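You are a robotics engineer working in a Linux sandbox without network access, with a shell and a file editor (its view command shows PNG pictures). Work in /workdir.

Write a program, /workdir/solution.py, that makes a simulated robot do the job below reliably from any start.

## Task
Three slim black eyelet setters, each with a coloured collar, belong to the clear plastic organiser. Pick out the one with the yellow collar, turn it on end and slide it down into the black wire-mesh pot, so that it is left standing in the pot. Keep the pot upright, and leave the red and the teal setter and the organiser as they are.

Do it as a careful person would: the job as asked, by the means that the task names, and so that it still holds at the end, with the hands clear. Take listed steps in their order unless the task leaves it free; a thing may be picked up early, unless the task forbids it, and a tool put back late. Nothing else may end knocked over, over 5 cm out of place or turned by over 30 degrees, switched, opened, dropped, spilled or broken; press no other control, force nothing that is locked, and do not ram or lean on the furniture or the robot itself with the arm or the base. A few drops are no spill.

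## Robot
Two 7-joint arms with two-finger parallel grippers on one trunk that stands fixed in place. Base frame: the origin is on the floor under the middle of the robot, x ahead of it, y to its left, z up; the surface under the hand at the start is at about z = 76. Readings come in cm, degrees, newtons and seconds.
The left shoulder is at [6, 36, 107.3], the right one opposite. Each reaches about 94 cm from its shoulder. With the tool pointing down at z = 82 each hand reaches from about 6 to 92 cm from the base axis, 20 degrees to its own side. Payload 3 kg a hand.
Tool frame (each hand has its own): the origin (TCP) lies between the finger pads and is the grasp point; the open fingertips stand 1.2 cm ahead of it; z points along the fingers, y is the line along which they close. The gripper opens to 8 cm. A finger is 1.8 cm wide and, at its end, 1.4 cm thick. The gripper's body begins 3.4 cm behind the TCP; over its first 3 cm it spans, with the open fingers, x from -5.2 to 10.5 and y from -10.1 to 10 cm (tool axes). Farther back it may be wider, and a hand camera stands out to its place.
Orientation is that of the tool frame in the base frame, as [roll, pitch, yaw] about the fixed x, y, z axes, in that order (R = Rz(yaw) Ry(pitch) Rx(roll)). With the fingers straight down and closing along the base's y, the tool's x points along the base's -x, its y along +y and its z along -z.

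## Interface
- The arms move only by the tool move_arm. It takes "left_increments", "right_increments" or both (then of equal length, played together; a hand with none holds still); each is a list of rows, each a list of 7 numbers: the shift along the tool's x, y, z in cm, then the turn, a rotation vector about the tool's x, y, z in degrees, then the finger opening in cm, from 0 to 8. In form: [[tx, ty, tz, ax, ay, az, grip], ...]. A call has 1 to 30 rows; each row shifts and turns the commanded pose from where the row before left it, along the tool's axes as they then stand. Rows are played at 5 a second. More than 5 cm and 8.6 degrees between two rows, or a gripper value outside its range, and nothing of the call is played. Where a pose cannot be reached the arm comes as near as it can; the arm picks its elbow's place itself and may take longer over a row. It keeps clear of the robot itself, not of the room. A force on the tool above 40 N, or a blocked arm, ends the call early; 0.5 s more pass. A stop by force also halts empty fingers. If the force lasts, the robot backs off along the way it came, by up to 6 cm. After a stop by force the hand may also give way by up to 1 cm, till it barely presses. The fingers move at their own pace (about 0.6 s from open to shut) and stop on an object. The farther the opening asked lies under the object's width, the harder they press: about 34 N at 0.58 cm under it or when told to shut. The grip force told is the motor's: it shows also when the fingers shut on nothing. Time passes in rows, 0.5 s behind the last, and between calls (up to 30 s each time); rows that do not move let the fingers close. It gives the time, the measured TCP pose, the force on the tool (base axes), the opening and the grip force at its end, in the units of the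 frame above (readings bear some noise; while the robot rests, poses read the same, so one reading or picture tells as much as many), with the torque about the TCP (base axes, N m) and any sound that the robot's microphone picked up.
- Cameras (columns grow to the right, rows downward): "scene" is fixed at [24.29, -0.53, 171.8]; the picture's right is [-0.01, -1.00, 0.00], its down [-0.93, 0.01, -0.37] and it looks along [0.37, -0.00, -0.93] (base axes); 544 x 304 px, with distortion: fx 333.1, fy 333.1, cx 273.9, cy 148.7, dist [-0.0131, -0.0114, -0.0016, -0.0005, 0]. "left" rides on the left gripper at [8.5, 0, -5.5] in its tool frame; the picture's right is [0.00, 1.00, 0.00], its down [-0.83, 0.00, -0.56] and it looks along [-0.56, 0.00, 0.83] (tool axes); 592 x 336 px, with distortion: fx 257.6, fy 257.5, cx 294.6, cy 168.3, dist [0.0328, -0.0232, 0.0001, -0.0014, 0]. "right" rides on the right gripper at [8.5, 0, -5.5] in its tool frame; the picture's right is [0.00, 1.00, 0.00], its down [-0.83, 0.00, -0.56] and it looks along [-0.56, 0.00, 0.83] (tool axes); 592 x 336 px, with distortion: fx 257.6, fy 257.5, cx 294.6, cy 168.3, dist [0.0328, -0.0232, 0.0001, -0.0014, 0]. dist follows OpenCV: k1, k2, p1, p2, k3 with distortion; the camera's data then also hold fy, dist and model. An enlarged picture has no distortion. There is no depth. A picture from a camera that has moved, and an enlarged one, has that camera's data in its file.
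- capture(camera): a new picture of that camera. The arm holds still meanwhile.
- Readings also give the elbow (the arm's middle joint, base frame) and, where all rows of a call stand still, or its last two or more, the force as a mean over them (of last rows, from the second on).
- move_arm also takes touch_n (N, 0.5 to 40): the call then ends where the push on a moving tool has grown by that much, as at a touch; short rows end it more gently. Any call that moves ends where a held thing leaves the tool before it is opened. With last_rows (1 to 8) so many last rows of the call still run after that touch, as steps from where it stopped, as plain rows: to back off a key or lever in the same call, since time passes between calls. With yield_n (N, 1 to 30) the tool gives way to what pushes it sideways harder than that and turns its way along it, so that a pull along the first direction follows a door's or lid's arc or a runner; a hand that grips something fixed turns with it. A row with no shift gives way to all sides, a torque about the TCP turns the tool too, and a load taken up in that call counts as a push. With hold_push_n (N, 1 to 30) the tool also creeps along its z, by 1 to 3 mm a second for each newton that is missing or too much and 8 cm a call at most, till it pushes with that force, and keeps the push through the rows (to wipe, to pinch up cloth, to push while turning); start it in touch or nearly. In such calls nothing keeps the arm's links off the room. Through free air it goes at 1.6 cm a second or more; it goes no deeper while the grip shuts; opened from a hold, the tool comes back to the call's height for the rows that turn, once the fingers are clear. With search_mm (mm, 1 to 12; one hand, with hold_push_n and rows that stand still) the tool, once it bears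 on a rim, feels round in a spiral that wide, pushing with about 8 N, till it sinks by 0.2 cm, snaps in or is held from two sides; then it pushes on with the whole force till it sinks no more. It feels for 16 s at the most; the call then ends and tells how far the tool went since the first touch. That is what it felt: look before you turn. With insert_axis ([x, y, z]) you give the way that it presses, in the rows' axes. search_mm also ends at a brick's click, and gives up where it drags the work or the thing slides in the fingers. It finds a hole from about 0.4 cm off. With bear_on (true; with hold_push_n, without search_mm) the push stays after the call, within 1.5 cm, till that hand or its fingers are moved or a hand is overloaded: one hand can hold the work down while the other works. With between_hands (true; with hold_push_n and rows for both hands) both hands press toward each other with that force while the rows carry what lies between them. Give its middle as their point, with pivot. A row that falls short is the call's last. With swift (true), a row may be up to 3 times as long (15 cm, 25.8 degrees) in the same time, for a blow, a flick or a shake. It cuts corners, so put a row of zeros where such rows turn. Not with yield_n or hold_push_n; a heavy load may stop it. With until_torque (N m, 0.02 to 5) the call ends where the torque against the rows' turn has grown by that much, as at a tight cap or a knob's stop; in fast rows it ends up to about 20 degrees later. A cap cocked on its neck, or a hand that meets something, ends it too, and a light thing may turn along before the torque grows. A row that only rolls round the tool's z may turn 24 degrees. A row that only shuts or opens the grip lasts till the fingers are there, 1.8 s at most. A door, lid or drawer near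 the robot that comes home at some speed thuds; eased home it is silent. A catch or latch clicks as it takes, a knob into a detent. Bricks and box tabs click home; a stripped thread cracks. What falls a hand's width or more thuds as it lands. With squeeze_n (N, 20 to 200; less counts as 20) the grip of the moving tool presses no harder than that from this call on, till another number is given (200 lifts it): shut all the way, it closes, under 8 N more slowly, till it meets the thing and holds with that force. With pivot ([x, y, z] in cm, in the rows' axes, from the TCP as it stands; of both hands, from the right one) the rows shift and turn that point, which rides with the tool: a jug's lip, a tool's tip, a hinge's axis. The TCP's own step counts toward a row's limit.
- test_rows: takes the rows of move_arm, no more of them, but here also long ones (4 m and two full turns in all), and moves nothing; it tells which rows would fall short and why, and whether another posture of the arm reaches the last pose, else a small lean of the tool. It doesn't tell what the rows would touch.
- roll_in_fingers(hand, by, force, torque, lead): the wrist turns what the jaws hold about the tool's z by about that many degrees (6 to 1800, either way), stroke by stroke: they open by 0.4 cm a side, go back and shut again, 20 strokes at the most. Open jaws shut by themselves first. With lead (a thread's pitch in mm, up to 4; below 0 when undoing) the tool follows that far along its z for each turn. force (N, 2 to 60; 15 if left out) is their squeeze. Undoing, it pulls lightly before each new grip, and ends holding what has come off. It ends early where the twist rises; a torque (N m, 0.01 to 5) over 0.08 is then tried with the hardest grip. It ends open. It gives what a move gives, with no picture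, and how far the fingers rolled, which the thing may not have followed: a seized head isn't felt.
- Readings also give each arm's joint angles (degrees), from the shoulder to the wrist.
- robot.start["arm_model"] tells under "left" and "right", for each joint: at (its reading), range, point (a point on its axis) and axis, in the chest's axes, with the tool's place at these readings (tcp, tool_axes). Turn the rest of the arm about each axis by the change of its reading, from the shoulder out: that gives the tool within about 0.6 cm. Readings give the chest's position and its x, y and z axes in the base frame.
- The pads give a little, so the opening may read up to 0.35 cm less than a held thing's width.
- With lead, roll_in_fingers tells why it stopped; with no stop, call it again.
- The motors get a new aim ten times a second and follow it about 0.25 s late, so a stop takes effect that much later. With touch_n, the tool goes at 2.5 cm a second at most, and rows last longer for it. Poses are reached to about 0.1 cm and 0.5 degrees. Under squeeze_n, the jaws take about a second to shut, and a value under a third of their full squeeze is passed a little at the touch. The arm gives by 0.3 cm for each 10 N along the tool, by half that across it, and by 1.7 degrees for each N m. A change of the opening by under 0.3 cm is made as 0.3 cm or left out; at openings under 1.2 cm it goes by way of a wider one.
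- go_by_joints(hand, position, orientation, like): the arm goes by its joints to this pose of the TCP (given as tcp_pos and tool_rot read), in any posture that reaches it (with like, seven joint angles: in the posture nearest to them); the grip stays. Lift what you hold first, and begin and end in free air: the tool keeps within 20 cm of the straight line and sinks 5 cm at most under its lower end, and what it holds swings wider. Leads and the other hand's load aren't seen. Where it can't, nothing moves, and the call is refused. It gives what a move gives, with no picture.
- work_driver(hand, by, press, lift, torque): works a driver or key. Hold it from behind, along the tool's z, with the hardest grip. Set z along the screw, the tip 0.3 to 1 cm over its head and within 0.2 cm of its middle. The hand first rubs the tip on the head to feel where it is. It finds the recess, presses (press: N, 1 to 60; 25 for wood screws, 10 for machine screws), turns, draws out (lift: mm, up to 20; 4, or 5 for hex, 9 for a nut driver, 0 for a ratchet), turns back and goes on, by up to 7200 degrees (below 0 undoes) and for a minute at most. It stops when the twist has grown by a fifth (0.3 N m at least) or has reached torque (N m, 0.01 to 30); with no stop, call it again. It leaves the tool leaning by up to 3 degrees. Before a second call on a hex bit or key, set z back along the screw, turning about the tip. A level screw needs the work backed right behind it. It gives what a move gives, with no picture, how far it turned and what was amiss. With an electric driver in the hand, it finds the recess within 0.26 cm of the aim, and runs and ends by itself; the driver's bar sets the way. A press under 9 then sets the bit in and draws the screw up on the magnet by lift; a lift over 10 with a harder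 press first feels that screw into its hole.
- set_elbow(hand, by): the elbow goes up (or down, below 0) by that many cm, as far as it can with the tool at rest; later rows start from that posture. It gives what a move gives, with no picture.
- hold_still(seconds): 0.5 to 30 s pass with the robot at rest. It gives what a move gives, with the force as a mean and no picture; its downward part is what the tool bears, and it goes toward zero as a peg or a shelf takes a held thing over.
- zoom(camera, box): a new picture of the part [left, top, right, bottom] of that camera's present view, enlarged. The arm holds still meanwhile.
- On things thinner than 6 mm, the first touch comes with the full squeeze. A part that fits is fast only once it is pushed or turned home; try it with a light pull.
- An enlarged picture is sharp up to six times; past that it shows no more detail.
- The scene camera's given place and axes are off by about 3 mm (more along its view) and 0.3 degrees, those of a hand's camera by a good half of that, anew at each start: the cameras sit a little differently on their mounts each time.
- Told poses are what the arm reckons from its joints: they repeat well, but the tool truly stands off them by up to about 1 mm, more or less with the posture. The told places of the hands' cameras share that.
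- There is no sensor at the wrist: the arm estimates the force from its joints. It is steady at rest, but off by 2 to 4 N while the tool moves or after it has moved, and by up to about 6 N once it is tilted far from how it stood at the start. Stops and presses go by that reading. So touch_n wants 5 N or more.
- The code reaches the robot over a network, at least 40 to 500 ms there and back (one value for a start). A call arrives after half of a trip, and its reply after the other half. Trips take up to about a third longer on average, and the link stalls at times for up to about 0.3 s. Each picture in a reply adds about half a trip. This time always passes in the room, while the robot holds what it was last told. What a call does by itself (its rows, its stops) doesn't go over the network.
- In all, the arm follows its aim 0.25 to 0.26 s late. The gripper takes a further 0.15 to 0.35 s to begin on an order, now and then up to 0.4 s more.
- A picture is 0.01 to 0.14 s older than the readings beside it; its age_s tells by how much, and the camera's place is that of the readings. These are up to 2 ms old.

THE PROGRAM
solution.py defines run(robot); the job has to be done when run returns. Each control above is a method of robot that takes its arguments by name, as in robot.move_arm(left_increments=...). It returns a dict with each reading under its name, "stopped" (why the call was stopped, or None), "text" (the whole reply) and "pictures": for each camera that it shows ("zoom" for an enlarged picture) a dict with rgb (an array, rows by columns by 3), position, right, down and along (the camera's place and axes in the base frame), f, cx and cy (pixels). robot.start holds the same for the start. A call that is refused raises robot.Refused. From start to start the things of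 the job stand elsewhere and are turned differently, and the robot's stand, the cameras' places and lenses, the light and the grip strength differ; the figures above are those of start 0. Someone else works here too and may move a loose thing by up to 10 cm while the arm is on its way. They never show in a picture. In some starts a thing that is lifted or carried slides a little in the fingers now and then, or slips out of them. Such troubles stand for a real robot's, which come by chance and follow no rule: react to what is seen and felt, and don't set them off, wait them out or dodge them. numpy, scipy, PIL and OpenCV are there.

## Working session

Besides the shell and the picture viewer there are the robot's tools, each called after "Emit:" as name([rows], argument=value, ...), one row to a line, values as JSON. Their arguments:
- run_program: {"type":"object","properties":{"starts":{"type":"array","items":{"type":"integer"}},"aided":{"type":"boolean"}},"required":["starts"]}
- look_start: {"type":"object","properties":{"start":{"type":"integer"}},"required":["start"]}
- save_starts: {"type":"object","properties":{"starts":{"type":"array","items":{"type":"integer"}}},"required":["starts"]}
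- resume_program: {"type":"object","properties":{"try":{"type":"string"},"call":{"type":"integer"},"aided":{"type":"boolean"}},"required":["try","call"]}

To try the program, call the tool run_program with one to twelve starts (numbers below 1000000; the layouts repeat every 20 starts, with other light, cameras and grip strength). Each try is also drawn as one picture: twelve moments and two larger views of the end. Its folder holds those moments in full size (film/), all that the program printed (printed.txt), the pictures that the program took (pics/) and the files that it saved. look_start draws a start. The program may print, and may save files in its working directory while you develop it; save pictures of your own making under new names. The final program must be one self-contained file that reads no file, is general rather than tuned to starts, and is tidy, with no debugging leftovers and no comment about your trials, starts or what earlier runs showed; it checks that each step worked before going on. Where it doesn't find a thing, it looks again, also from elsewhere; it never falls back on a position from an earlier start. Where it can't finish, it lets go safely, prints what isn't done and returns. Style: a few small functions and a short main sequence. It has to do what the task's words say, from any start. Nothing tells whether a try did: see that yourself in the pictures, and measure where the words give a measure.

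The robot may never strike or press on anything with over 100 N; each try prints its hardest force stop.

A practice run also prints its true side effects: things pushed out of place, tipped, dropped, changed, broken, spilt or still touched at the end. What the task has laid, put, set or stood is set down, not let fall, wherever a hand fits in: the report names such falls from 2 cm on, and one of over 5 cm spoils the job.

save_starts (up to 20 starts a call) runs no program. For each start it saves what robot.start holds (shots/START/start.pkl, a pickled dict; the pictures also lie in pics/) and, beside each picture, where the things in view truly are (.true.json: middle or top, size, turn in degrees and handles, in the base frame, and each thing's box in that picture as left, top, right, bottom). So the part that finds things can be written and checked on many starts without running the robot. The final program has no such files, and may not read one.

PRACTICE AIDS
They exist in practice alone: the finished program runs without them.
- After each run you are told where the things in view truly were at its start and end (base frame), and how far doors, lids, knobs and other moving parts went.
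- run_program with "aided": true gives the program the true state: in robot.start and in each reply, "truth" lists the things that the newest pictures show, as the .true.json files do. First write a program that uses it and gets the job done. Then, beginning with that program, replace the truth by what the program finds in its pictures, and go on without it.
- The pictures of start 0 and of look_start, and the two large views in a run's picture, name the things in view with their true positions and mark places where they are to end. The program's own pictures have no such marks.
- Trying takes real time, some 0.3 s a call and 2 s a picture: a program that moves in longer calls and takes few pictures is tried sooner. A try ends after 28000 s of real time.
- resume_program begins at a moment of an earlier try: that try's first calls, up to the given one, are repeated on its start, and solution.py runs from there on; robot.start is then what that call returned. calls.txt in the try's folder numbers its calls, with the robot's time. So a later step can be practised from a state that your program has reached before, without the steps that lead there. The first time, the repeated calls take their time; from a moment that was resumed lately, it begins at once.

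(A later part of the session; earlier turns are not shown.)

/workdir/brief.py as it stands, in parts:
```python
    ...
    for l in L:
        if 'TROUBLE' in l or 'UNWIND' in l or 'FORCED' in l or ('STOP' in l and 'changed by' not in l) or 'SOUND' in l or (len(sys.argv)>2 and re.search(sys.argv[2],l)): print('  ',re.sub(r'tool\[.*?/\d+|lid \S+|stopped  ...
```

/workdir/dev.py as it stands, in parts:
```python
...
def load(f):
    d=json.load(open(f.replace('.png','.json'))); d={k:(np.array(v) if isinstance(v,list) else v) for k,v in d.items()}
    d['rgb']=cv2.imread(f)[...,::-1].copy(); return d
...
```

Emit:
run_program(starts=[0,2,5,6,7,8,11,12], aided=true)

```text
start 0: the program ran to its end; ended at 51 s after 29 calls; force stops 0; side effects: none; picture: runs/009_start0/film.png
truly, at the start (base frame, cm): yellow eyelet setter middle [81.5, 6.2, 84.0], turned -90.0 degrees; tool pot middle [51.1, -4.7, 80.9], turned -84.0 degrees; setting mat middle [68.0, -23.5, 76.1], turned -89.0 degrees; eyelet pot lid middle [64.9, -1.1, 78.8], turned -90.0 degrees; torn envelope middle [64.7, 21.0, 78.2], turned -90.0 degrees; green button middle [64.9, 23.2, 77.4], turned -70.0 degrees; gem jar lid middle [62.9, 15.3, 78.2], turned -90.0 degrees; maroon button middle [66.0, 23.1, 77.4], turned -70.0 degrees; purple gem jar middle [64.2, 15.3, 78.2], turned -90.0 degrees; eyelet pot middle [64.7, -1.1, 77.5], turned -90.0 degrees; brad box middle [65.0, 21.2, 76.7], turned -90.0 degrees; topaz gem jar middle [66.2, 15.3, 78.2], turned -90.0 degrees; amber gem jar middle [68.2, 15.3, 78.2], turned -90.0 degrees; eyelet dish middle [70.0, -43.0, 77.2], turned -90.0 degrees; red eyelet setter middle [82.4, 20.8, 84.2], turned -90.0 degrees; pewter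 flower snap box middle [70.5, -1.2, 77.3], turned -90.0 degrees
truly, at the end (base frame, cm): yellow eyelet setter middle [79.0, 6.3, 81.9], turned 180.0 degrees; tool pot middle [51.1, -4.7, 80.9], turned -84.0 degrees; setting mat middle [68.0, -23.5, 76.1], turned -89.0 degrees; tan leather blank middle [83.5, -17.5, 76.1], turned -77.0 degrees; eyelet pot lid middle [64.9, -1.1, 78.8], turned -90.0 degrees; pewter flower snap box middle [70.4, -1.2, 77.3], turned -90.0 degrees; red leather blank middle [84.9, -23.4, 76.1], turned -98.0 degrees; eyelet pot middle [64.6, -1.1, 77.5], turned -90.0 degrees; yellow setter grip middle [79.0, 1.8, 81.9], slid to -0.0 (shut 0.0, open 4.0); moonstone envelope middle [74.8, -1.0, 77.7], turned -90.0 degrees; blue leather blank middle [83.5, -30.8, 76.1], turned -59.0 degrees; black star snap box middle [76.2, 4.5, 79.0], turned -90.0 degrees; bronze flower snap box middle [73.3, 4.5, 77.3], turned -90.0 degrees; gold star snap box middle [65.6, 4.5, 77.3], turned -91.0 degrees; brown punched fob middle [94.6, -18.3, 76.1], turned -107.0 degrees; green punched fob middle [95.6, -24.7, 76.1], turned -86.0 degrees
truly, parts that move: teal setter grip slides from 0 (shut) to 40 (open) mm: -0 at the start, -0 to -0 on the way, -0 at the end; red setter grip slides from 0 (shut) to 40 (open) mm: -0 at the start, -0 to -0 on the way, -0 at the end; yellow setter grip slides from 0 (shut) to 40 (open) mm: -0 at the start, -0 to -0 on the way, -0 at the end; organiser lid turns from 0 (shut) to 144 (open) degrees: 144.1 at the start, 144.1 to 144.6 on the way, 144.6 at the end

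start 2: the program ran to its end; ended at 33 s after 24 calls; force stops 0; side effects: none; picture: runs/009_start2/film.png
truly, at the start (base frame, cm): yellow eyelet setter middle [81.5, 6.2, 84.0], turned -90.0 degrees; tool pot middle [42.5, -3.0, 80.9], turned 17.0 degrees; torn envelope middle [64.7, 21.0, 78.2], turned -90.0 degrees; maroon button middle [66.0, 23.1, 77.4], turned -70.0 degrees; red eyelet setter middle [82.4, 20.8, 84.2], turned -90.0 degrees; brad box middle [65.0, 21.2, 76.7], turned -90.0 degrees; red setter grip middle [86.0, 20.9, 86.8], slid to -0.0 (shut 0.0, open 4.0); gem jar lid middle [62.9, 15.3, 78.2], turned -90.0 degrees; purple gem jar middle [64.2, 15.3, 78.2], turned -90.0 degrees; topaz gem jar middle [66.2, 15.3, 78.2], turned -90.0 degrees; teal setter grip middle [80.5, 16.5, 83.3], slid to -0.0 (shut 0.0, open 4.0); seed bead bag middle [73.4, 21.2, 78.8], turned -90.0 degrees; teal eyelet setter middle [84.3, 17.3, 85.8], turned 99.0 degrees; amber gem jar middle [68.2, 15.3, 78.2], turned -90.0 degrees; mauve gem jar middle [70.2, 15.3, 78.2], turned -90.0 degrees; leaf charm packet middle [72.5, 21.1, 76.8], turned -90.0 degrees
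truly, at the end (base frame, cm): yellow eyelet setter middle [78.9, 5.5, 81.8], turned 0.0 degrees; tool pot middle [42.5, -3.0, 80.9], turned 17.0 degrees; yellow setter grip middle [78.9, 1.0, 81.8], slid to -0.0 (shut 0.0, open 4.0); black star snap box middle [76.2, 4.5, 79.0], turned -90.0 degrees; pewter flower snap box middle [70.3, -1.2, 77.3], turned -90.0 degrees; moonstone envelope middle [74.8, -1.0, 77.7], turned -91.0 degrees; bronze flower snap box middle [73.2, 4.5, 77.3], turned -90.0 degrees; organiser lid middle [85.1, 9.9, 85.3], turned to 145.0 degrees (shut 0.0, open 144.0); gold star snap box middle [65.6, 4.5, 77.3], turned -91.0 degrees; bead organiser middle [70.0, 10.0, 78.7], turned -90.0 degrees; beaded wire middle [72.4, 9.9, 76.5], turned -91.0 degrees; large clear cabochon middle [69.9, 10.1, 76.3], turned -90.0 degrees; honey cabochon middle [74.3, 10.2, 76.3], turned -90.0 degrees; teal setter grip middle [80.5, 16.5, 83.3], slid to -0.0 (shut 0.0, open 4.0); ribbon slide middle [65.6, 9.8, 76.3], turned -90.0 degrees; tan peg charm middle [73.9, 12.2, 76.3], turned -172.0 degrees
truly, parts that move: red setter grip slides from 0 (shut) to 40 (open) mm: -0 at the start, -0 to -0 on the way, -0 at the end; teal setter grip slides from 0 (shut) to 40 (open) mm: -0 at the start, -0 to -0 on the way, -0 at the end; organiser lid turns from 0 (shut) to 144 (open) degrees: 144.1 at the start, 144.1 to 145 on the way, 145 at the end; yellow setter grip slides from 0 (shut) to 40 (open) mm: -0 at the start, -0 to -0 on the way, -0 at the end

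start 5: the program ran to its end; ended at 41 s after 24 calls; force stops 0; side effects: none; picture: runs/009_start5/film.png
truly, at the start (base frame, cm): yellow eyelet setter middle [81.5, 11.2, 84.0], turned -90.0 degrees; tool pot middle [52.8, -1.1, 80.9], turned 13.0 degrees; setting mat middle [68.0, -18.5, 76.1], turned -89.0 degrees; gem jar lid middle [62.9, 20.3, 78.2], turned -90.0 degrees; purple gem jar middle [64.2, 20.3, 78.2], turned -90.0 degrees; torn envelope middle [64.7, 26.0, 78.2], turned -90.0 degrees; topaz gem jar middle [66.2, 20.3, 78.2], turned -90.0 degrees; amber gem jar middle [68.2, 20.3, 78.2], turned -90.0 degrees; green button middle [64.9, 28.2, 77.4], turned -70.0 degrees; maroon button middle [66.0, 28.1, 77.4], turned -70.0 degrees; brad box middle [65.0, 26.2, 76.7], turned -90.0 degrees; mauve gem jar middle [70.2, 20.3, 78.2], turned -90.0 degrees; teal setter grip middle [80.5, 21.5, 83.3], slid to -0.0 (shut 0.0, open 4.0); rose gem jar middle [72.2, 20.3, 78.2], turned -90.0 degrees; red eyelet setter middle [82.4, 25.8, 84.2], turned -90.0 degrees; bead organiser middle [70.1, 15.0, 78.7], turned -90.0 degrees
truly, at the end (base frame, cm): yellow eyelet setter middle [77.3, 13.1, 81.8], turned -153.0 degrees; tool pot middle [52.8, -1.1, 80.9], turned 13.0 degrees; yellow setter grip middle [78.5, 8.8, 82.1], slid to -0.0 (shut 0.0, open 4.0); black star snap box middle [76.0, 9.4, 79.0], turned -90.0 degrees; eyelet pot lid middle [64.8, 3.9, 78.8], turned -90.0 degrees; bronze flower snap box middle [73.1, 9.4, 77.3], turned -90.0 degrees; pewter flower snap box middle [70.4, 3.8, 77.3], turned -90.0 degrees; bead organiser middle [70.0, 15.0, 78.7], turned -90.0 degrees; gold star snap box middle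 [65.6, 9.5, 77.3], turned -91.0 degrees; moonstone envelope middle [74.8, 4.0, 77.7], turned -90.0 degrees; organiser lid middle [85.1, 14.9, 85.3], turned to 144.8 degrees (shut 0.0, open 144.0); eyelet pot middle [64.6, 3.9, 77.5], turned -90.0 degrees; beaded wire middle [72.4, 14.9, 76.5], turned -91.0 degrees; large clear cabochon middle [69.9, 15.1, 76.3], turned -90.0 degrees; honey cabochon middle [74.3, 15.2, 76.3], turned -90.0 degrees; teal setter grip middle [80.5, 21.5, 83.3], slid to -0.0 (shut 0.0, open 4.0)
truly, parts that move: teal setter grip slides from 0 (shut) to 40 (open) mm: -0 at the start, -0 to -0 on the way, -0 at the end; yellow setter grip slides from 0 (shut) to 40 (open) mm: -0 at the start, -0 to -0 on the way, -0 at the end; organiser lid turns from 0 (shut) to 144 (open) degrees: 144.1 at the start, 144.1 to 144.8 on the way, 144.8 at the end; red setter grip slides from 0 (shut) to 40 (open) mm: -0 at the start, -0 to -0 on the way, -0 at the end

start 6: the program ran to its end; ended at 41 s after 24 calls; force stops 0; side effects: none; picture: runs/009_start6/film.png
truly, at the start (base frame, cm): yellow eyelet setter middle [76.5, 6.2, 84.0], turned -90.0 degrees; tool pot middle [49.9, -3.5, 80.9], turned 158.0 degrees; torn envelope middle [59.7, 21.0, 78.2], turned -90.0 degrees; brass button middle [58.6, 22.5, 77.4], turned -70.0 degrees; green button middle [59.9, 23.2, 77.4], turned -70.0 degrees; maroon button middle [61.0, 23.1, 77.4], turned -70.0 degrees; red eyelet setter middle [77.4, 20.8, 84.2], turned -90.0 degrees; black button middle [62.1, 23.1, 77.3], turned -70.0 degrees; red setter grip middle [81.0, 20.9, 86.8], slid to -0.0 (shut 0.0, open 4.0); teal eyelet setter middle [79.3, 17.3, 85.8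], turned 99.0 degrees; teal setter grip middle [75.5, 16.5, 83.3], slid to -0.0 (shut 0.0, open 4.0); brad box middle [60.0, 21.2, 76.7], turned -90.0 degrees; gem jar lid middle [57.9, 15.3, 78.2], turned -90.0 degrees; purple gem jar middle [59.2, 15.3, 78.2], turned -90.0 degrees; seed bead bag middle [68.4, 21.2, 78.8], turned -90.0 degrees; topaz gem jar middle [61.2, 15.3, 78.2], turned -90.0 degrees
truly, at the end (base frame, cm): yellow eyelet setter middle [74.0, 6.1, 81.9], turned 180.0 degrees; tool pot middle [49.9, -3.5, 80.9], turned 158.0 degrees; yellow setter grip middle [74.0, 1.6, 81.9], slid to -0.0 (shut 0.0, open 4.0); black star snap box middle [71.3, 4.5, 79.0], turned -90.0 degrees; eyelet pot lid middle [59.9, -1.1, 78.8], turned -90.0 degrees; bronze flower snap box middle [68.3, 4.5, 77.3], turned -90.0 degrees; pewter flower snap box middle [65.4, -1.2, 77.3], turned -90.0 degrees; moonstone envelope middle [69.9, -1.1, 77.7], turned -90.0 degrees; organiser lid middle [80.1, 9.9, 85.4], turned to 144.2 degrees (shut 0.0, open 144.0); gold star snap box middle [60.7, 4.5, 77.3], turned -91.0 degrees; bead organiser middle [65.1, 10.0, 78.7], turned -90.0 degrees; beaded wire middle [67.4, 9.9, 76.5], turned -91.0 degrees; honey cabochon middle [69.4, 10.2, 76.3], turned -90.0 degrees; teal setter grip middle [75.5, 16.5, 83.3], slid to -0.0 (shut 0.0, open 4.0); tan peg charm middle [69.0, 12.2, 76.3], turned -172.0 degrees; silver eyelet middle [70.1, 12.0, 76.4], turned -90.0 degrees
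truly, parts that move: red setter grip slides from 0 (shut) to 40 (open) mm: -0 at the start, -0 to -0 on the way, -0 at the end; teal setter grip slides from 0 (shut) to 40 (open) mm: -0 at the start, -0 to -0 on the way, -0 at the end; yellow setter grip slides from 0 (shut) to 40 (open) mm: -0 at the start, -0 to -0 on the way, -0 at the end; organiser lid turns from 0 (shut) to 144 (open) degrees: 144.1 at the start, 144.1 to 144.2 on the way, 144.2 at the end

start 7: the program ran to its end; ended at 36 s after 24 calls; force stops 0; side effects: none; picture: runs/009_start7/film.png
truly, at the start (base frame, cm): yellow eyelet setter middle [81.5, 1.2, 84.0], turned -90.0 degrees; tool pot middle [49.5, -12.0, 80.9], turned 61.0 degrees; torn envelope middle [64.7, 16.0, 78.2], turned -90.0 degrees; gem jar lid middle [62.9, 10.3, 78.2], turned -90.0 degrees; green button middle [64.9, 18.2, 77.4], turned -70.0 degrees; maroon button middle [66.0, 18.2, 77.4], turned -70.0 degrees; purple gem jar middle [64.2, 10.3, 78.2], turned -90.0 degrees; black button middle [67.1, 18.2, 77.3], turned -70.0 degrees; brad box middle [64.9, 16.2, 76.7], turned -90.0 degrees; topaz gem jar middle [66.2, 10.3, 78.2], turned -90.0 degrees; amber gem jar middle [68.2, 10.3, 78.2], turned -90.0 degrees; mauve gem jar middle [70.2, 10.3, 78.2], turned -90.0 degrees; letter charm middle [63.3, 6.6, 76.3], turned -90.0 degrees; seed bead bag middle [73.4, 16.2, 78.8], turned -90.0 degrees; rose gem jar middle [72.2, 10.3, 78.2], turned -90.0 degrees; leaf charm packet middle [72.5, 16.1, 76.8], turned -90.0 degrees
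truly, at the end (base frame, cm): yellow eyelet setter middle [69.6, 3.1, 81.7], turned 173.0 degrees; tool pot middle [49.5, -12.0, 80.9], turned 61.0 degrees; yellow setter grip middle [69.3, -1.3, 81.9], slid to -0.0 (shut 0.0, open 4.0); eyelet pot lid middle [64.9, -6.1, 78.8], turned -90.0 degrees; gold star snap box middle [65.7, -0.5, 77.3], turned -91.0 degrees; eyelet pot middle [64.7, -6.1, 77.5], turned -90.0 degrees; pewter flower snap box middle [70.4, -6.2, 77.3], turned -90.0 degrees; bead organiser middle [70.1, 5.0, 78.7], turned -90.0 degrees; ribbon slide middle [65.7, 4.8, 76.3], turned -90.0 degrees; bronze flower snap box middle [73.3, -0.5, 77.3], turned -90.0 degrees; letter charm middle [63.3, 6.6, 76.3], turned -90.0 degrees; gem jar lid middle [62.9, 10.3, 78.2], turned -90.0 degrees; purple gem jar middle [64.2, 10.3, 78.2], turned -90.0 degrees; topaz gem jar middle [66.2, 10.3, 78.2], turned -90.0 degrees; black star snap box middle [76.3, -0.5, 79.0], turned -90.0 degrees; amber gem jar middle [68.2, 10.3, 78.2], turned -90.0 degrees
truly, parts that move: teal setter grip slides from 0 (shut) to 40 (open) mm: -0 at the start, -0 to -0 on the way, -0 at the end; organiser lid turns from 0 (shut) to 144 (open) degrees: 144.1 at the start, 144.1 to 144.2 on the way, 144.2 at the end; yellow setter grip slides from 0 (shut) to 40 (open) mm: -0 at the start, -0 to -0 on the way, -0 at the end; red setter grip slides from 0 (shut) to 40 (open) mm: -0 at the start, -0 to -0 on the way, -0 at the end

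start 8: the program ran to its end; ended at 35 s after 24 calls; force stops 0; side effects: none; picture: runs/009_start8/film.png
truly, at the start (base frame, cm): yellow eyelet setter middle [81.5, 1.2, 84.0], turned -90.0 degrees; tool pot middle [43.1, -13.8, 80.9], turned 76.0 degrees; torn envelope middle [64.7, 16.0, 78.2], turned -90.0 degrees; gem jar lid middle [62.9, 10.3, 78.2], turned -90.0 degrees; purple gem jar middle [64.2, 10.3, 78.2], turned -90.0 degrees; green button middle [64.9, 18.2, 77.4], turned -70.0 degrees; maroon button middle [66.0, 18.2, 77.4], turned -70.0 degrees; topaz gem jar middle [66.2, 10.3, 78.2], turned -90.0 degrees; black button middle [67.1, 18.2, 77.3], turned -70.0 degrees; brad box middle [64.9, 16.2, 76.7], turned -90.0 degrees; amber gem jar middle [68.2, 10.3, 78.2], turned -90.0 degrees; setting mat middle [68.0, -28.5, 76.1], turned -88.0 degrees; red eyelet setter middle [82.4, 15.9, 84.2], turned -90.0 degrees; teal setter grip middle [80.5, 11.5, 83.3], slid to -0.0 (shut 0.0, open 4.0); mauve gem jar middle [70.2, 10.3, 78.2], turned -90.0 degrees; teal eyelet setter middle [84.3, 12.4, 85.8], turned 99.0 degrees
truly, at the end (base frame, cm): yellow eyelet setter middle [71.4, 1.2, 81.7], turned 176.0 degrees; tool pot middle [43.1, -13.8, 80.9], turned 76.0 degrees; yellow setter grip middle [71.1, -3.2, 81.7], slid to -0.0 (shut 0.0, open 4.0); eyelet pot lid middle [64.9, -6.1, 78.8], turned -90.0 degrees; gold star snap box middle [65.7, -0.5, 77.3], turned -91.0 degrees; eyelet pot middle [64.7, -6.1, 77.5], turned -90.0 degrees; pewter flower snap box middle [70.4, -6.2, 77.3], turned -90.0 degrees; bronze flower snap box middle [73.3, -0.5, 77.3], turned -90.0 degrees; bead organiser middle [70.1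, 5.0, 78.7], turned -90.0 degrees; black star snap box middle [76.3, -0.5, 79.0], turned -90.0 degrees; ribbon slide middle [65.7, 4.8, 76.3], turned -90.0 degrees; moonstone envelope middle [74.9, -6.0, 77.7], turned -90.0 degrees; letter charm middle [63.3, 6.6, 76.3], turned -90.0 degrees; purple gem jar middle [64.2, 10.3, 78.2], turned -90.0 degrees; gem jar lid middle [62.9, 10.3, 78.2], turned -90.0 degrees; topaz gem jar middle [66.2, 10.3, 78.2], turned -90.0 degrees
truly, parts that move: teal setter grip slides from 0 (shut) to 40 (open) mm: -0 at the start, -0 to -0 on the way, -0 at the end; red setter grip slides from 0 (shut) to 40 (open) mm: -0 at the start, -0 to -0 on the way, -0 at the end; organiser lid turns from 0 (shut) to 144 (open) degrees: 144.1 at the start, 144.1 to 144.2 on the way, 144.2 at the end; yellow setter grip slides from 0 (shut) to 40 (open) mm: -0 at the start, -0 to -0 on the way, -0 at the end

start 11: the program ran to its end; ended at 40 s after 24 calls; force stops 0; side effects: none; picture: runs/009_start11/film.png
truly, at the start (base frame, cm): yellow eyelet setter middle [76.5, 1.2, 84.0], turned -90.0 degrees; tool pot middle [48.7, -14.6, 80.9], turned -18.0 degrees; torn envelope middle [59.7, 16.0, 78.2], turned -90.0 degrees; green button middle [59.9, 18.2, 77.4], turned -70.0 degrees; maroon button middle [61.0, 18.1, 77.4], turned -70.0 degrees; black button middle [62.1, 18.1, 77.3], turned -70.0 degrees; red eyelet setter middle [77.4, 15.8, 84.2], turned -90.0 degrees; red setter grip middle [81.0, 15.9, 86.8], slid to -0.0 (shut 0.0, open 4.0); gem jar lid middle [57.9, 10.3, 78.2], turned -90.0 degrees; brad box middle [59.9, 16.2, 76.7], turned -90.0 degrees; purple gem jar middle [59.2, 10.3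, 78.2], turned -90.0 degrees; teal setter grip middle [75.5, 11.5, 83.3], slid to -0.0 (shut 0.0, open 4.0); topaz gem jar middle [61.2, 10.3, 78.2], turned -90.0 degrees; teal eyelet setter middle [79.3, 12.3, 85.8], turned 99.0 degrees; amber gem jar middle [63.2, 10.3, 78.2], turned -90.0 degrees; seed bead bag middle [68.4, 16.2, 78.8], turned -90.0 degrees
truly, at the end (base frame, cm): yellow eyelet setter middle [74.0, 0.1, 81.8], turned 180.0 degrees; tool pot middle [48.7, -14.6, 80.9], turned -18.0 degrees; yellow setter grip middle [74.0, -4.4, 81.8], slid to -0.0 (shut 0.0, open 4.0); black star snap box middle [71.2, -0.5, 79.0], turned -90.0 degrees; eyelet pot lid middle [59.9, -6.1, 78.8], turned -90.0 degrees; pewter flower snap box middle [65.4, -6.2, 77.3], turned -90.0 degrees; moonstone envelope middle [69.8, -6.0, 77.7], turned -90.0 degrees; bronze flower snap box middle [68.3, -0.5, 77.3], turned -90.0 degrees; organiser lid middle [80.1, 4.9, 85.3], turned to 144.6 degrees (shut 0.0, open 144.0); eyelet pot middle [59.6, -6.1, 77.5], turned -90.0 degrees; gold star snap box middle [60.6, -0.5, 77.3], turned -91.0 degrees; bead organiser middle [65.0, 5.0, 78.7], turned -90.0 degrees; beaded wire middle [67.4, 4.9, 76.5], turned -91.0 degrees; honey cabochon middle [69.3, 5.2, 76.3], turned -90.0 degrees; teal setter grip middle [75.5, 11.5, 83.3], slid to -0.0 (shut 0.0, open 4.0); tan peg charm middle [68.9, 7.2, 76.3], turned -172.0 degrees
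truly, parts that move: red setter grip slides from 0 (shut) to 40 (open) mm: -0 at the start, -0 to -0 on the way, -0 at the end; teal setter grip slides from 0 (shut) to 40 (open) mm: -0 at the start, -0 to -0 on the way, -0 at the end; yellow setter grip slides from 0 (shut) to 40 (open) mm: -0 at the start, -0 to -0 on the way, -0 at the end; organiser lid turns from 0 (shut) to 144 (open) degrees: 144.1 at the start, 144.1 to 144.6 on the way, 144.6 at the end

start 12: the program ran to its end; ended at 37 s after 24 calls; force stops 0; side effects: none; picture: runs/009_start12/film.png
truly, at the start (base frame, cm): yellow eyelet setter middle [76.5, 6.2, 84.0], turned -90.0 degrees; tool pot middle [38.9, -10.2, 80.9], turned -95.0 degrees; red setter grip middle [81.0, 20.9, 86.8], slid to -0.0 (shut 0.0, open 4.0); teal eyelet setter middle [79.3, 17.4, 85.8], turned 99.0 degrees; red eyelet setter middle [77.4, 20.9, 84.2], turned -90.0 degrees; teal setter grip middle [75.5, 16.5, 83.3], slid to -0.0 (shut 0.0, open 4.0); organiser lid middle [80.1, 9.9, 85.4], turned to 144.1 degrees (shut 0.0, open 144.0); yellow setter grip middle [80.2, 6.3, 86.5], slid to -0.0 (shut 0.0, open 4.0); seed bead bag middle [68.4, 21.2, 78.8], turned -90.0 degrees; torn envelope middle [59.7, 21.0, 78.2], turned -90.0 degrees; setting mat middle [63.0, -23.5, 76.1], turned -88.0 degrees; mauve gem jar middle [65.2, 15.3, 78.2], turned -90.0 degrees; amber gem jar middle [63.2, 15.3, 78.2], turned -90.0 degrees; rose gem jar middle [67.2, 15.3, 78.2], turned -90.0 degrees; topaz gem jar middle [61.2, 15.3, 78.2], turned -90.0 degrees; maroon button middle [61.0, 23.2, 77.4], turned -70.0 degrees
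truly, at the end (base frame, cm): yellow eyelet setter middle [68.6, 6.5, 81.7], turned -3.0 degrees; tool pot middle [38.9, -10.2, 80.9], turned -95.0 degrees; yellow setter grip middle [68.5, 2.0, 81.8], slid to -0.0 (shut 0.0, open 4.0); eyelet pot lid middle [59.9, -1.1, 78.8], turned -90.0 degrees; gold star snap box middle [60.7, 4.5, 77.3], turned -91.0 degrees; pewter flower snap box middle [65.5, -1.2, 77.3], turned -90.0 degrees; eyelet pot middle [59.7, -1.1, 77.5], turned -90.0 degrees; bronze flower snap box middle [68.4, 4.5, 77.3], turned -90.0 degrees; black star snap box middle [71.3, 4.5, 79.0], turned -90.0 degrees; bead organiser middle [65.1, 10.0, 78.7], turned -90.0 degrees; moonstone envelope middle [69.9, -1.0, 77.7], turned -90.0 degrees; ribbon slide middle [60.7, 9.8, 76.3], turned -90.0 degrees; letter charm middle [58.3, 11.6, 76.3], turned -90.0 degrees; beaded wire middle [67.4, 9.9, 76.5], turned -90.0 degrees; topaz gem jar middle [61.2, 15.3, 78.2], turned -90.0 degrees; amber gem jar middle [63.2, 15.3, 78.2], turned -90.0 degrees
truly, parts that move: red setter grip slides from 0 (shut) to 40 (open) mm: -0 at the start, -0 to -0 on the way, -0 at the end; teal setter grip slides from 0 (shut) to 40 (open) mm: -0 at the start, -0 to -0 on the way, -0 at the end; organiser lid turns from 0 (shut) to 144 (open) degrees: 144.1 at the start, 144.1 to 144.2 on the way, 144.2 at the end; yellow setter grip slides from 0 (shut) to 40 (open) mm: -0 at the start, -0 to -0 on the way, -0 at the end
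```

```bash
cd /workdir && python - <<'E'
import cv2,glob,numpy as np
def last(s,k): return cv2.resize(cv2.imread(sorted(glob.glob(f'runs/009_start{s}/pics/*.png'))[k]),(592,336))
print(sorted(glob.glob('runs/009_start0/pics/*.png'))[-4:])
ims=[last(0,-1),last(0,-3),last(7,-1),last(5,-1)]
cv2.imwrite('v/a.png',np.vstack([np.hstack(ims[:2]),np.hstack(ims[2:])]))
E
```

```text
['runs/009_start0/pics/028_left.png', 'runs/009_start0/pics/030_left.png', 'runs/009_start0/pics/035_right.png', 'runs/009_start0/pics/036_zoom.png']
```

View /workdir/v/a.png

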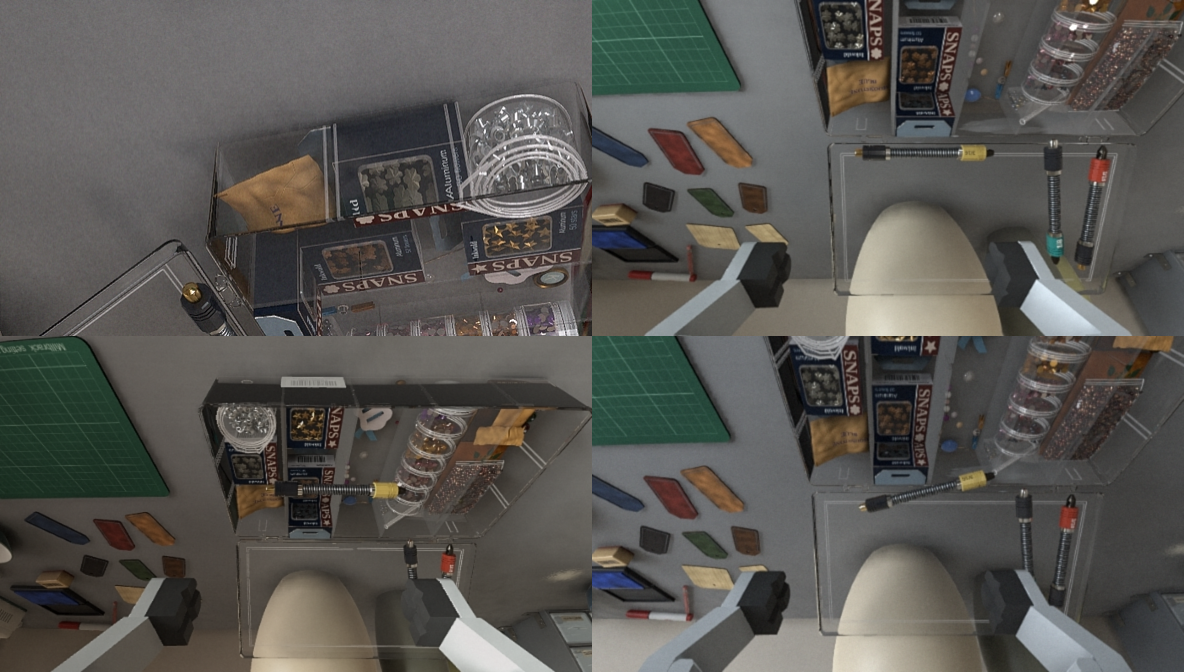

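```bash
cd /workdir && sed -n '/FORCED/,$p' runs/008_start6/log.txt | grep -v ' look \|pot?\|verify' | sed 's/tool\[[^ ]* [^ ]* [^ ]* [^ ]*//; s/stopped in //' | awk '!/ move / || /STOP/ || /w 0\.[1-9]|w 1\./' | cut -c1-150 | head -70
```

```text
 51.1 l FORCED [52.7, 18.2, 95.6] w 0.0 yell[60.6, 15.2, 81.6] -85.0/96 
      TROUBLE forced drop
      setter?  mid [60.3, 15.2, 81.8] ax [0.99, 0.04, -0.14] score 0.50 ERR ax -0.33 lat 0.16
      close  mid [55.7, 14.4, 84.6] ax [-0.58, -0.21, 0.78] score 0.31 ERR ax 5.39 lat 2.20
      setter?  mid [56.1, 14.4, 83.3] ax [0.15, 0.52, -0.84] score 0.29 ERR ax -2.50 lat 4.16
      close  mid [55.3, 15.4, 84.0] ax [-0.63, 0.14, 0.77] score 0.34 ERR ax 5.17 lat 2.63
      setter?  mid [67.0, -30.2, 90.3] ax [-0.74, 0.63, 0.24] score 0.22 ERR ax -31.34 lat 34.52
      setter?  mid [66.5, -2.0, 79.1] ax [-0.88, 0.32, 0.36] score 0.27 ERR ax -11.60 lat 14.26
      close  mid [56.8, 15.5, 81.5] ax [0.12, 0.51, -0.85] score 0.28 ERR ax -0.18 lat 3.77
      setter?  mid [69.5, -14.7, 90.3] ax [0.82, -0.53, -0.21] score 0.20 ERR ax 21.42 lat 24.30
      setter?  mid [55.8, 10.7, 86.8] ax [0.14, 0.69, -0.72] score 0.27 ERR ax -7.44 lat 3.89
      close  mid [55.6, 14.3, 84.0] ax [-0.61, -0.3, 0.74] score 0.36 ERR ax 5.12 lat 2.40
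      setter?  mid [72.7, -33.4, 92.2] ax [-0.73, 0.51, 0.45] score 0.26 ERR ax -29.10 lat 42.13
      close  mid [89.3, -39.8, 80.8] ax [0.71, -0.28, -0.65] score 0.24 ERR ax 36.39 lat 50.28
      setter?  mid [55.2, 6.4, 87.9] ax [0.24, -0.81, 0.54] score 0.24 ERR ax 9.18 lat 7.76
      setter?  mid [62.2, 21.9, 80.7] ax [-0.42, 0.06, 0.9] score 0.18 ERR ax -1.10 lat 6.86
      TROUBLE the yellow setter was not found
      setter?  mid [60.3, 15.1, 82.0] ax [1.0, 0.03, -0.07] score 0.47 ERR ax -0.28 lat 0.37
      close  mid [60.2, 15.2, 81.9] ax [0.99, 0.03, -0.12] score 0.43 ERR ax -0.46 lat 0.30
      grasp [5.0, 0.0, 0.0, 0.0, 1.0]
      inspect [0.42, 0.42, 0.44] mid [60.3, 15.1, 81.9] ax [0.99, 0.03, -0.13] score 0.43 ERR ax -0.33 lat 0.24
221.0 l move [60.8, 15.1, 82.6] err 0.07 0.3 w 2.93 yell[60.6, 15.2, 81.6] -85.0/96  STOP row 18 (left hand): the force on the tool changed by as much
222.6 l fingers [60.8, 15.1, 82.6] w 0.92 yell[60.6, 15.1, 81.6] -84.0/96 
224.3 l move [60.7, 15.2, 91.7] err 3.33 0.1 w 0.0 yell[59.5, 14.9, 81.7] -80.0/97  STOP row 6 (left hand): the held thing left the tool; the commande
      TROUBLE the setter slipped out of the fingers
      setter?  mid [59.3, 14.9, 82.0] ax [0.99, 0.16, -0.06] score 0.49 ERR ax -0.25 lat 0.26
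      close  mid [59.2, 14.9, 81.8] ax [0.98, 0.17, -0.14] score 0.49 ERR ax -0.31 lat 0.08
      grasp [5.0, 0.0, 0.0, 0.0, 1.0]
      inspect [0.44, 0.45, 0.49] mid [59.3, 14.9, 81.8] ax [0.98, 0.17, -0.11] score 0.47 ERR ax -0.23 lat 0.07
273.5 l fingers [59.7, 15.0, 82.6] w 0.92 yell[59.5, 15.0, 81.7] -80.0/97 
275.7 l move [59.8, 15.0, 95.0] err 0.09 0.1 w 0.92 yell[59.5, 14.9, 94.1] -80.0/97 
280.0 l move [46.0, 21.8, 95.8] err 0.09 0.3 w 0.0 yell[45.9, 20.5, 76.9] -180.0/87  STOP row 16 (left hand): the held thing left the tool; the comman
      TROUBLE the setter slipped out of the fingers
      setter?  mid [62.8, 20.9, 79.6] ax [-0.4, -0.53, 0.75] score 0.27 ERR ax -4.72 lat 16.46
      close  mid [62.4, 21.6, 79.7] ax [-0.56, -0.27, 0.78] score 0.21 ERR ax -7.14 lat 15.17
      setter?  mid [57.3, 10.8, 79.2] ax [-0.31, -0.3, 0.9] score 0.19 ERR ax 1.66 lat 15.13
      setter?  mid [45.8, 20.4, 76.9] ax [0.03, -1.0, -0.04] score 0.63 ERR ax 0.11 lat 0.19
      close  mid [45.3, 20.5, 77.3] ax [-0.02, -1.0, 0.04] score 0.82 ERR ax 0.06 lat 0.86
      grasp [5.0, 0.0, 0.0, 0.0, 1.0]
      inspect [0.75, 0.39, 0.72] mid [46.0, 20.2, 76.2] ax [-0.0, -1.0, 0.02] score 0.64 ERR ax 0.27 lat 0.56
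349.2 l move [46.1, 19.9, 77.3] err 0.41 0.3 w 3.02 yell[45.9, 20.5, 76.7] -180.0/90  STOP row 17 (left hand): the force on the tool changed by as muc
350.8 l fingers [46.1, 19.9, 77.3] w 0.94 yell[46.1, 20.5, 76.7] 180.0/90 
352.3 l move [46.0, 19.9, 84.9] err 10.13 0.1 w 0.0 yell[46.2, 20.7, 76.7] 180.0/90  STOP row 4 (left hand): the held thing left the tool; the command
      TROUBLE the setter slipped out of the fingers
      setter?  mid [62.8, 20.9, 79.7] ax [-0.41, -0.54, 0.74] score 0.25 ERR ax -4.65 lat 16.17
      setter?  mid [46.2, 20.7, 76.7] ax [0.01, -1.0, -0.05] score 0.66 ERR ax 0.02 lat 0.05
      close  mid [45.5, 20.7, 77.4] ax [-0.02, -1.0, 0.02] score 0.83 ERR ax 0.04 lat 0.93
      grasp [5.0, 0.0, 0.0, 0.0, 1.0]
      inspect [0.68, 0.42, 0.72] mid [46.3, 20.5, 76.2] ax [-0.01, -1.0, 0.02] score 0.63 ERR ax 0.14 lat 0.50
413.7 l move [46.3, 20.2, 77.3] err 0.35 0.4 w 3.01 yell[48.5, 11.3, 76.7] 162.0/90  STOP row 18 (left hand): the force on the tool changed by as much
415.3 l fingers [46.3, 20.2, 77.3] w 0.0 yell[48.5, 11.3, 76.7] 162.0/90 
417.1 l fingers [46.3, 20.2, 77.3] w 3.01 yell[48.5, 11.3, 76.7] 162.0/90 
      grasp [3.9, -0.3, 0.0, 0.0, 1.0]
      inspect [0.83, 0.83, 0.0] mid [45.5, 20.7, 77.4] ax [-0.02, -1.0, 0.02] score 0.41 ERR ax -9.31 lat 3.28
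      TROUBLE the setter is no longer where it was
      setter?  mid [62.8, 20.9, 79.5] ax [-0.4, -0.53, 0.74] score 0.25 ERR ax -8.82 lat 15.09
      close  mid [62.5, 21.6, 79.6] ax [-0.56, -0.27, 0.78] score 0.25 ERR ax -8.33 lat 15.52
      setter?  mid [57.3, 10.8, 79.2] ax [-0.3, -0.31, 0.9] score 0.20 ERR ax -0.22 lat 9.16
      setter?  mid [48.7, 11.4, 76.7] ax [-0.31, -0.95, -0.04] score 0.63 ERR ax -0.11 lat 0.16
      close  mid [48.0, 11.3, 77.3] ax [-0.33, -0.94, 0.01] score 0.80 ERR ax 0.19 lat 0.76
      grasp [5.0, 0.0, 0.0, 0.0, 1.0]
      inspect [0.72, 0.24, 0.87] mid [48.6, 11.1, 76.3] ax [-0.32, -0.95, 0.01] score 0.68 ERR ax 0.17 lat 0.41
493.2 l move [48.6, 10.8, 77.8] err 0.75 0.7 w 2.97 yell[48.5, 11.3, 76.7] 162.0/90  STOP row 18 (left hand): the force on the tool changed by as much
494.4 l fingers [48.5, 10.8, 77.8] w 2.97 yell[48.5, 11.3, 76.7] 162.0/90 
      grasp [3.9, -0.3, 0.0, 0.0, 1.0]
      inspect [0.72, 0.24, 0.63] mid [48.6, 11.1, 76.4] ax [-0.32, -0.95, -0.0] score 0.56 ERR ax 0.19 lat 0.36
507.8 l move [49.0, 12.0, 78.4] err 1.32 0.6 w 2.97 yell[48.5, 11.3, 76.7] 162.0/90  STOP row 17 (left hand): the force on the tool changed by as much
509.0 l fingers [49.0, 12.1, 78.4] w 2.97 yell[48.5, 11.3, 76.7] 162.0/90 
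      grasp [5.0, 0.3, -0.13, 0.0, 1.0]
      inspect [0.58, 0.47, 0.71] mid [48.6, 11.3, 76.3] ax [-0.32, -0.95, -0.01] score 0.62 ERR ax -0.03 lat 0.45
```

```bash
cd /workdir && sed -n '/^509.0/,$p' runs/008_start6/log.txt | grep -v ' look \|pot?\|verify\|setter?' | sed 's/tool\[[^ ]* [^ ]* [^ ]* [^ ]*//; s/stopped in //; s/(left hand): the force on the tool changed.*/TOUCH/' | awk '!/ move / || /STOP/ || /w 0\.[1-9]|w 1\./' | cut -c1-130 | head -50; python - <<'E'
import pickle,numpy as np,sys
sys.path.insert(0,'.')
for s in (6,2,5):
    L=pickle.load(open(f'runs/008_start{s}/log.pkl','rb')); O=open(f'runs/008_start{s}/log.txt').read().splitlines()
    last={}
    for e in L:
        for k in ('red eyelet setter','teal eyelet setter','bead organiser','organiser lid'):
            if k in e['T']:
                v=np.array(e['T'][k]['centre'])
                if k in last and np.linalg.norm(v-last[k])>0.5: print(s,O[e['n']][:6],k,last[k],v)
                last[k]=v
E
```

```text
509.0 l fingers [49.0, 12.1, 78.4] w 2.97 yell[48.5, 11.3, 76.7] 162.0/90 
      grasp [5.0, 0.3, -0.13, 0.0, 1.0]
      inspect [0.58, 0.47, 0.71] mid [48.6, 11.3, 76.3] ax [-0.32, -0.95, -0.01] score 0.62 ERR ax -0.03 lat 0.45
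521.9 l move [48.7, 10.1, 79.3] err 2.52 0.5 w 2.97 yell[48.5, 11.3, 76.7] 162.0/90  STOP row 13 TOUCH
523.1 l fingers [48.7, 10.1, 79.3] w 2.97 yell[48.5, 11.3, 76.7] 162.0/90 
      grasp [7.0, 0.0, 0.13, 0.0, 1.0]
      inspect [0.56, 0.24, 0.87] mid [48.7, 11.2, 76.3] ax [-0.32, -0.95, 0.03] score 0.63 ERR ax 0.00 lat 0.48
536.4 l move [47.8, 9.2, 77.6] err 0.63 0.4 w 2.97 yell[48.5, 11.3, 76.7] 162.0/90  STOP row 18 TOUCH
537.6 l fingers [47.8, 9.2, 77.6] w 2.97 yell[48.5, 11.3, 76.7] 162.0/90 
      grasp [1.5, 0.0, -0.13, 0.0, 1.0]
      inspect [0.66, 0.26, 0.72] mid [48.5, 11.0, 76.3] ax [-0.31, -0.95, 0.01] score 0.59 ERR ax 0.29 lat 0.43
550.3 l move [49.9, 13.9, 78.7] err 1.75 0.1 w 2.97 yell[48.5, 11.3, 76.7] 162.0/90  STOP row 14 TOUCH
551.5 l fingers [49.9, 13.9, 78.7] w 2.97 yell[48.5, 11.3, 76.7] 162.0/90 
      grasp [3.9, 0.0, 0.0, 0.0, -1.0]
      inspect [0.77, 0.51, 0.68] mid [48.4, 11.2, 76.6] ax [-0.31, -0.95, -0.03] score 0.66 ERR ax 0.16 lat 0.13
569.8 l move [48.7, 11.8, 77.8] err 0.48 0.6 w 2.97 yell[48.5, 11.3, 76.7] 162.0/90  STOP row 18 TOUCH
571.4 l fingers [48.7, 11.8, 77.8] w 1.06 yell[48.5, 11.3, 76.7] 161.0/90 
574.0 l move [48.7, 11.8, 95.0] err 0.06 0.4 w 1.06 yell[48.6, 11.3, 93.7] 165.0/95 
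579.6 l move [46.1, 18.4, 93.7] err 0.13 0.2 w 1.06 yell[46.1, 19.0, 92.3] 6.0/101 
581.2 l move [45.9, 18.4, 79.7] err 0.08 0.5 w 1.06 yell[45.9, 19.0, 78.3] 6.0/101 
583.9 l move [45.9, 18.4, 77.8] err 2.15 0.1 w 1.06 yell[45.9, 19.0, 76.7] 0.0/90  STOP row 9 TOUCH
585.5 l fingers [45.9, 18.4, 77.8] w 2.95 yell[45.9, 19.0, 76.7] 0.0/90 
      close  mid [61.7, 21.8, 79.6] ax [-0.56, -0.28, 0.78] score 0.21 ERR ax -7.27 lat 14.62
      close  mid [44.4, 18.1, 78.8] ax [-0.39, 0.69, 0.61] score 0.71 ERR ax 1.26 lat 2.41
      grasp [5.0, 0.0, 0.0, 0.0, 1.0]
      inspect [0.69, 0.74, 0.06] mid [44.5, 18.3, 78.6] ax [-0.35, 0.75, 0.57] score 0.39 ERR ax 1.00 lat 2.21
      TROUBLE the setter is no longer where it was
      close  mid [44.4, 18.2, 78.7] ax [-0.36, 0.74, 0.57] score 0.72 ERR ax 1.09 lat 2.37
      grasp [5.0, 0.0, 0.0, 0.0, 1.0]
      inspect [0.7, 0.74, 0.06] mid [44.5, 18.2, 78.6] ax [-0.36, 0.73, 0.58] score 0.39 ERR ax 1.04 lat 2.30
      TROUBLE the setter is no longer where it was
      close  mid [62.8, 0.5, 79.1] ax [-0.91, 0.36, -0.21] score 0.16 ERR ax -22.55 lat 11.28
      close  mid [44.5, 18.2, 78.6] ax [-0.37, 0.71, 0.6] score 0.71 ERR ax 1.09 lat 2.27
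      grasp [5.0, 0.0, 0.0, 0.0, 1.0]
      inspect [0.67, 0.75, 0.05] mid [44.4, 18.2, 78.7] ax [-0.37, 0.72, 0.59] score 0.38 ERR ax 1.13 lat 2.33
      TROUBLE the setter is no longer where it was
      close  mid [44.5, 18.2, 78.6] ax [-0.36, 0.73, 0.58] score 0.74 ERR ax 1.01 lat 2.24
      grasp [5.0, 0.0, 0.0, 0.0, 1.0]
      inspect [0.69, 0.78, 0.07] mid [44.5, 18.2, 78.6] ax [-0.36, 0.73, 0.58] score 0.40 ERR ax 1.00 lat 2.21
      TROUBLE the setter is no longer where it was
      close  mid [45.2, 18.9, 77.4] ax [-0.02, 1.0, 0.04] score 0.82 ERR ax -0.02 lat 0.99
      grasp [5.0, 0.0, 0.0, 0.0, 1.0]
      inspect [0.77, 0.42, 0.62] mid [45.8, 18.7, 76.5] ax [-0.0, 1.0, 0.0] score 0.61 ERR ax -0.28 lat 0.22
936.0 l fingers [45.8, 19.2, 77.2] w 0.94 yell[45.9, 19.1, 76.7] 0.0/90 
938.7 l move [45.9, 19.0, 95.0] err 0.16 0.4 w 0.94 yell[46.0, 19.0, 94.5] 0.0/90 
945.2 l move [46.0, 21.6, 95.7] err 0.07 0.3 w 0.94 yell[46.0, 21.3, 95.3] 158.0/45 
      held [4.7, 0.57, 1.56, 0.09] mid [46.1, 21.3, 95.3] ax [0.0, -0.7, 0.72] score 1.97 ERR ax -0.00 lat 0.10
956.6 r fingers [46.1, 16.7, 100.0] w 1.33 yell[46.0, 21.3, 95.3] 158.0/45 
958.2 l fingers [46.0, 21.7, 95.7] w 4.03 yell[46.0, 21.3, 95.3] 158.0/45 
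962.0 r move [46.1, 16.7, 102.0] err 0.12 0.5 w 1.33 yell[46.0, 16.8, 95.4] 150.0/1 
6 501.3  bead organiser [65.  10.1 78.7] [64.3 10.2 78.7]
6 516.1  bead organiser [64.3 10.2 78.7] [63.5 10.3 78.7]
2 620.9  bead organiser [70.  10.  78.7] [68.4 10.1 78.7]
5 275.5  bead organiser [70.1 15.  78.7] [68.4 14.9 78.7]
5 433.2  organiser lid [85.1 14.9 85.4] [84.4 13.9 79. ]
5 1181.9 red eyelet setter [82.4 25.8 84.2] [85.3 24.  79.8]
5 1327.2 organiser lid [85.1 13.1 79. ] [85.3 12.6 79. ]
```

```bash
cd /workdir && python - <<'E'
import pickle,numpy as np,sys
sys.path.insert(0,'.')
L=pickle.load(open(f'runs/009_start0/log.pkl','rb'))
T=L[-1]['T']
for k in T:
    if any(w in k for w in ('organiser','vase','setter','jug','star snap','seed','press','mat')): print({a:b for a,b in T[k].items() if a!='box'})
print(list(T))
E
cat runs/009_start0/calls.txt | tail -14 | cut -c1-120
```

```text
{'name': 'yellow eyelet setter', 'centre': [79.0, 6.3, 81.9], 'size': [1.4, 1.4, 9.3], 'yaw': 180.0, 'tilt': 90, 'foot_top_z': [80.9, 82.8]}
{'name': 'red eyelet setter', 'centre': [82.3, 20.8, 84.2], 'size': [1.4, 1.4, 9.4], 'yaw': -90.0, 'tilt': 55, 'foot_top_z': [80.9, 87.4]}
{'name': 'teal setter grip', 'centre': [80.5, 16.5, 83.3], 'handles': [[79.3, 16.2, 82.5]], 'moves': 'slides', 'axis': [-0.82, -0.19, -0.54], 'now': -0.0, 'shut_open': [0.0, 4.0]}
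{'name': 'seed bead bag', 'centre': [73.4, 21.2, 78.8], 'size': [5.0, 8.3, 3.0], 'yaw': -90.0, 'tilt': 3, 'foot_top_z': [77.1, 80.6]}
{'name': 'red setter grip', 'centre': [86.0, 20.9, 86.8], 'handles': [[87.3, 20.9, 87.6]], 'moves': 'slides', 'axis': [0.82, 0.01, 0.58], 'now': -0.0, 'shut_open': [0.0, 4.0]}
{'name': 'bead organiser', 'centre': [70.0, 10.0, 78.7], 'size': [28.0, 16.4, 5.4], 'yaw': -90.0, 'tilt': 0, 'foot_top_z': [76.0, 81.4]}
{'name': 'gold star snap box', 'centre': [65.6, 4.5, 77.3], 'size': [4.8, 6.7, 2.2], 'yaw': -91.0, 'tilt': 0, 'foot_top_z': [76.2, 78.3]}
{'name': 'black star snap box', 'centre': [76.2, 4.5, 79.0], 'size': [4.8, 5.4, 2.2], 'yaw': -90.0, 'tilt': 90, 'foot_top_z': [76.3, 81.7]}
{'name': 'yellow setter grip', 'centre': [79.0, 1.8, 81.9], 'handles': [[79.0, 0.3, 81.9]], 'moves': 'slides', 'axis': [-0.01, -1.0, 0.0], 'now': -0.0, 'shut_open': [0.0, 4.0]}
{'name': 'teal eyelet setter', 'centre': [84.3, 17.3, 85.8], 'size': [1.4, 1.4, 9.6], 'yaw': 99.0, 'tilt': 122, 'foot_top_z': [82.5, 89.0]}
{'name': 'organiser lid', 'centre': [85.1, 9.9, 85.3], 'handles': [[91.3, 9.9, 90.2]], 'moves': 'turns', 'axis': [0.01, 1.0, 0.0], 'pivot': [78.0, 10.0, 81.3], 'now': 144.6, 'shut_open': [0.0, 144.0]}
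{'name': 'cream speckled vase', 'centre': [101.1, 5.8, 88.4], 'size': [19.4, 19.4, 24.8], 'yaw': -83.0, 'tilt': 0, 'foot_top_z': [76.0, 100.8]}
{'name': 'setting mat', 'centre': [68.0, -23.5, 76.1], 'size': [21.8, 16.8, 0.3], 'yaw': -89.0, 'tilt': 0, 'foot_top_z': [76.0, 76.3]}
['yellow eyelet setter', 'tool pot', 'torn envelope', 'green button', 'gem jar lid', 'maroon button', 'purple gem jar', 'eyelet dish', 'brad box', 'topaz gem jar', 'amber gem jar', 'red eyelet setter', 'mauve gem jar', 'teal setter grip', 'seed bead bag', 'red setter grip', 'ribbon slide', 'bead organiser', 'gold star snap box', 'rose gem jar', 'eyelet pot lid', 'eyelet pot', 'pewter flower snap box', 'bronze flower snap box', 'black star snap box', 'moonstone envelope', 'yellow setter grip', 'teal eyelet setter', 'organiser lid', 'navy gem jar', 'dark bead bag', 'beaded wire', 'honey cabochon', 'large clear cabochon', 'blue peg charm', 'silver eyelet', 'cream speckled vase', 'setting mat', 'tan leather blank', 'red leather blank', 'blue leather blank', 'brown punched fob', 'green punched fob']
16 27.3 s move_arm
17 28.5 s move_arm
18 32.1 s move_arm
19 33.6 s move_arm
20 35.6 s move_arm
21 39.2 s move_arm
22 39.4 s capture
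23 41.0 s move_arm
24 41.2 s capture
25 42.7 s move_arm
26 46.0 s move_arm
27 50.0 s move_arm
28 50.3 s capture
29 50.7 s zoom
```

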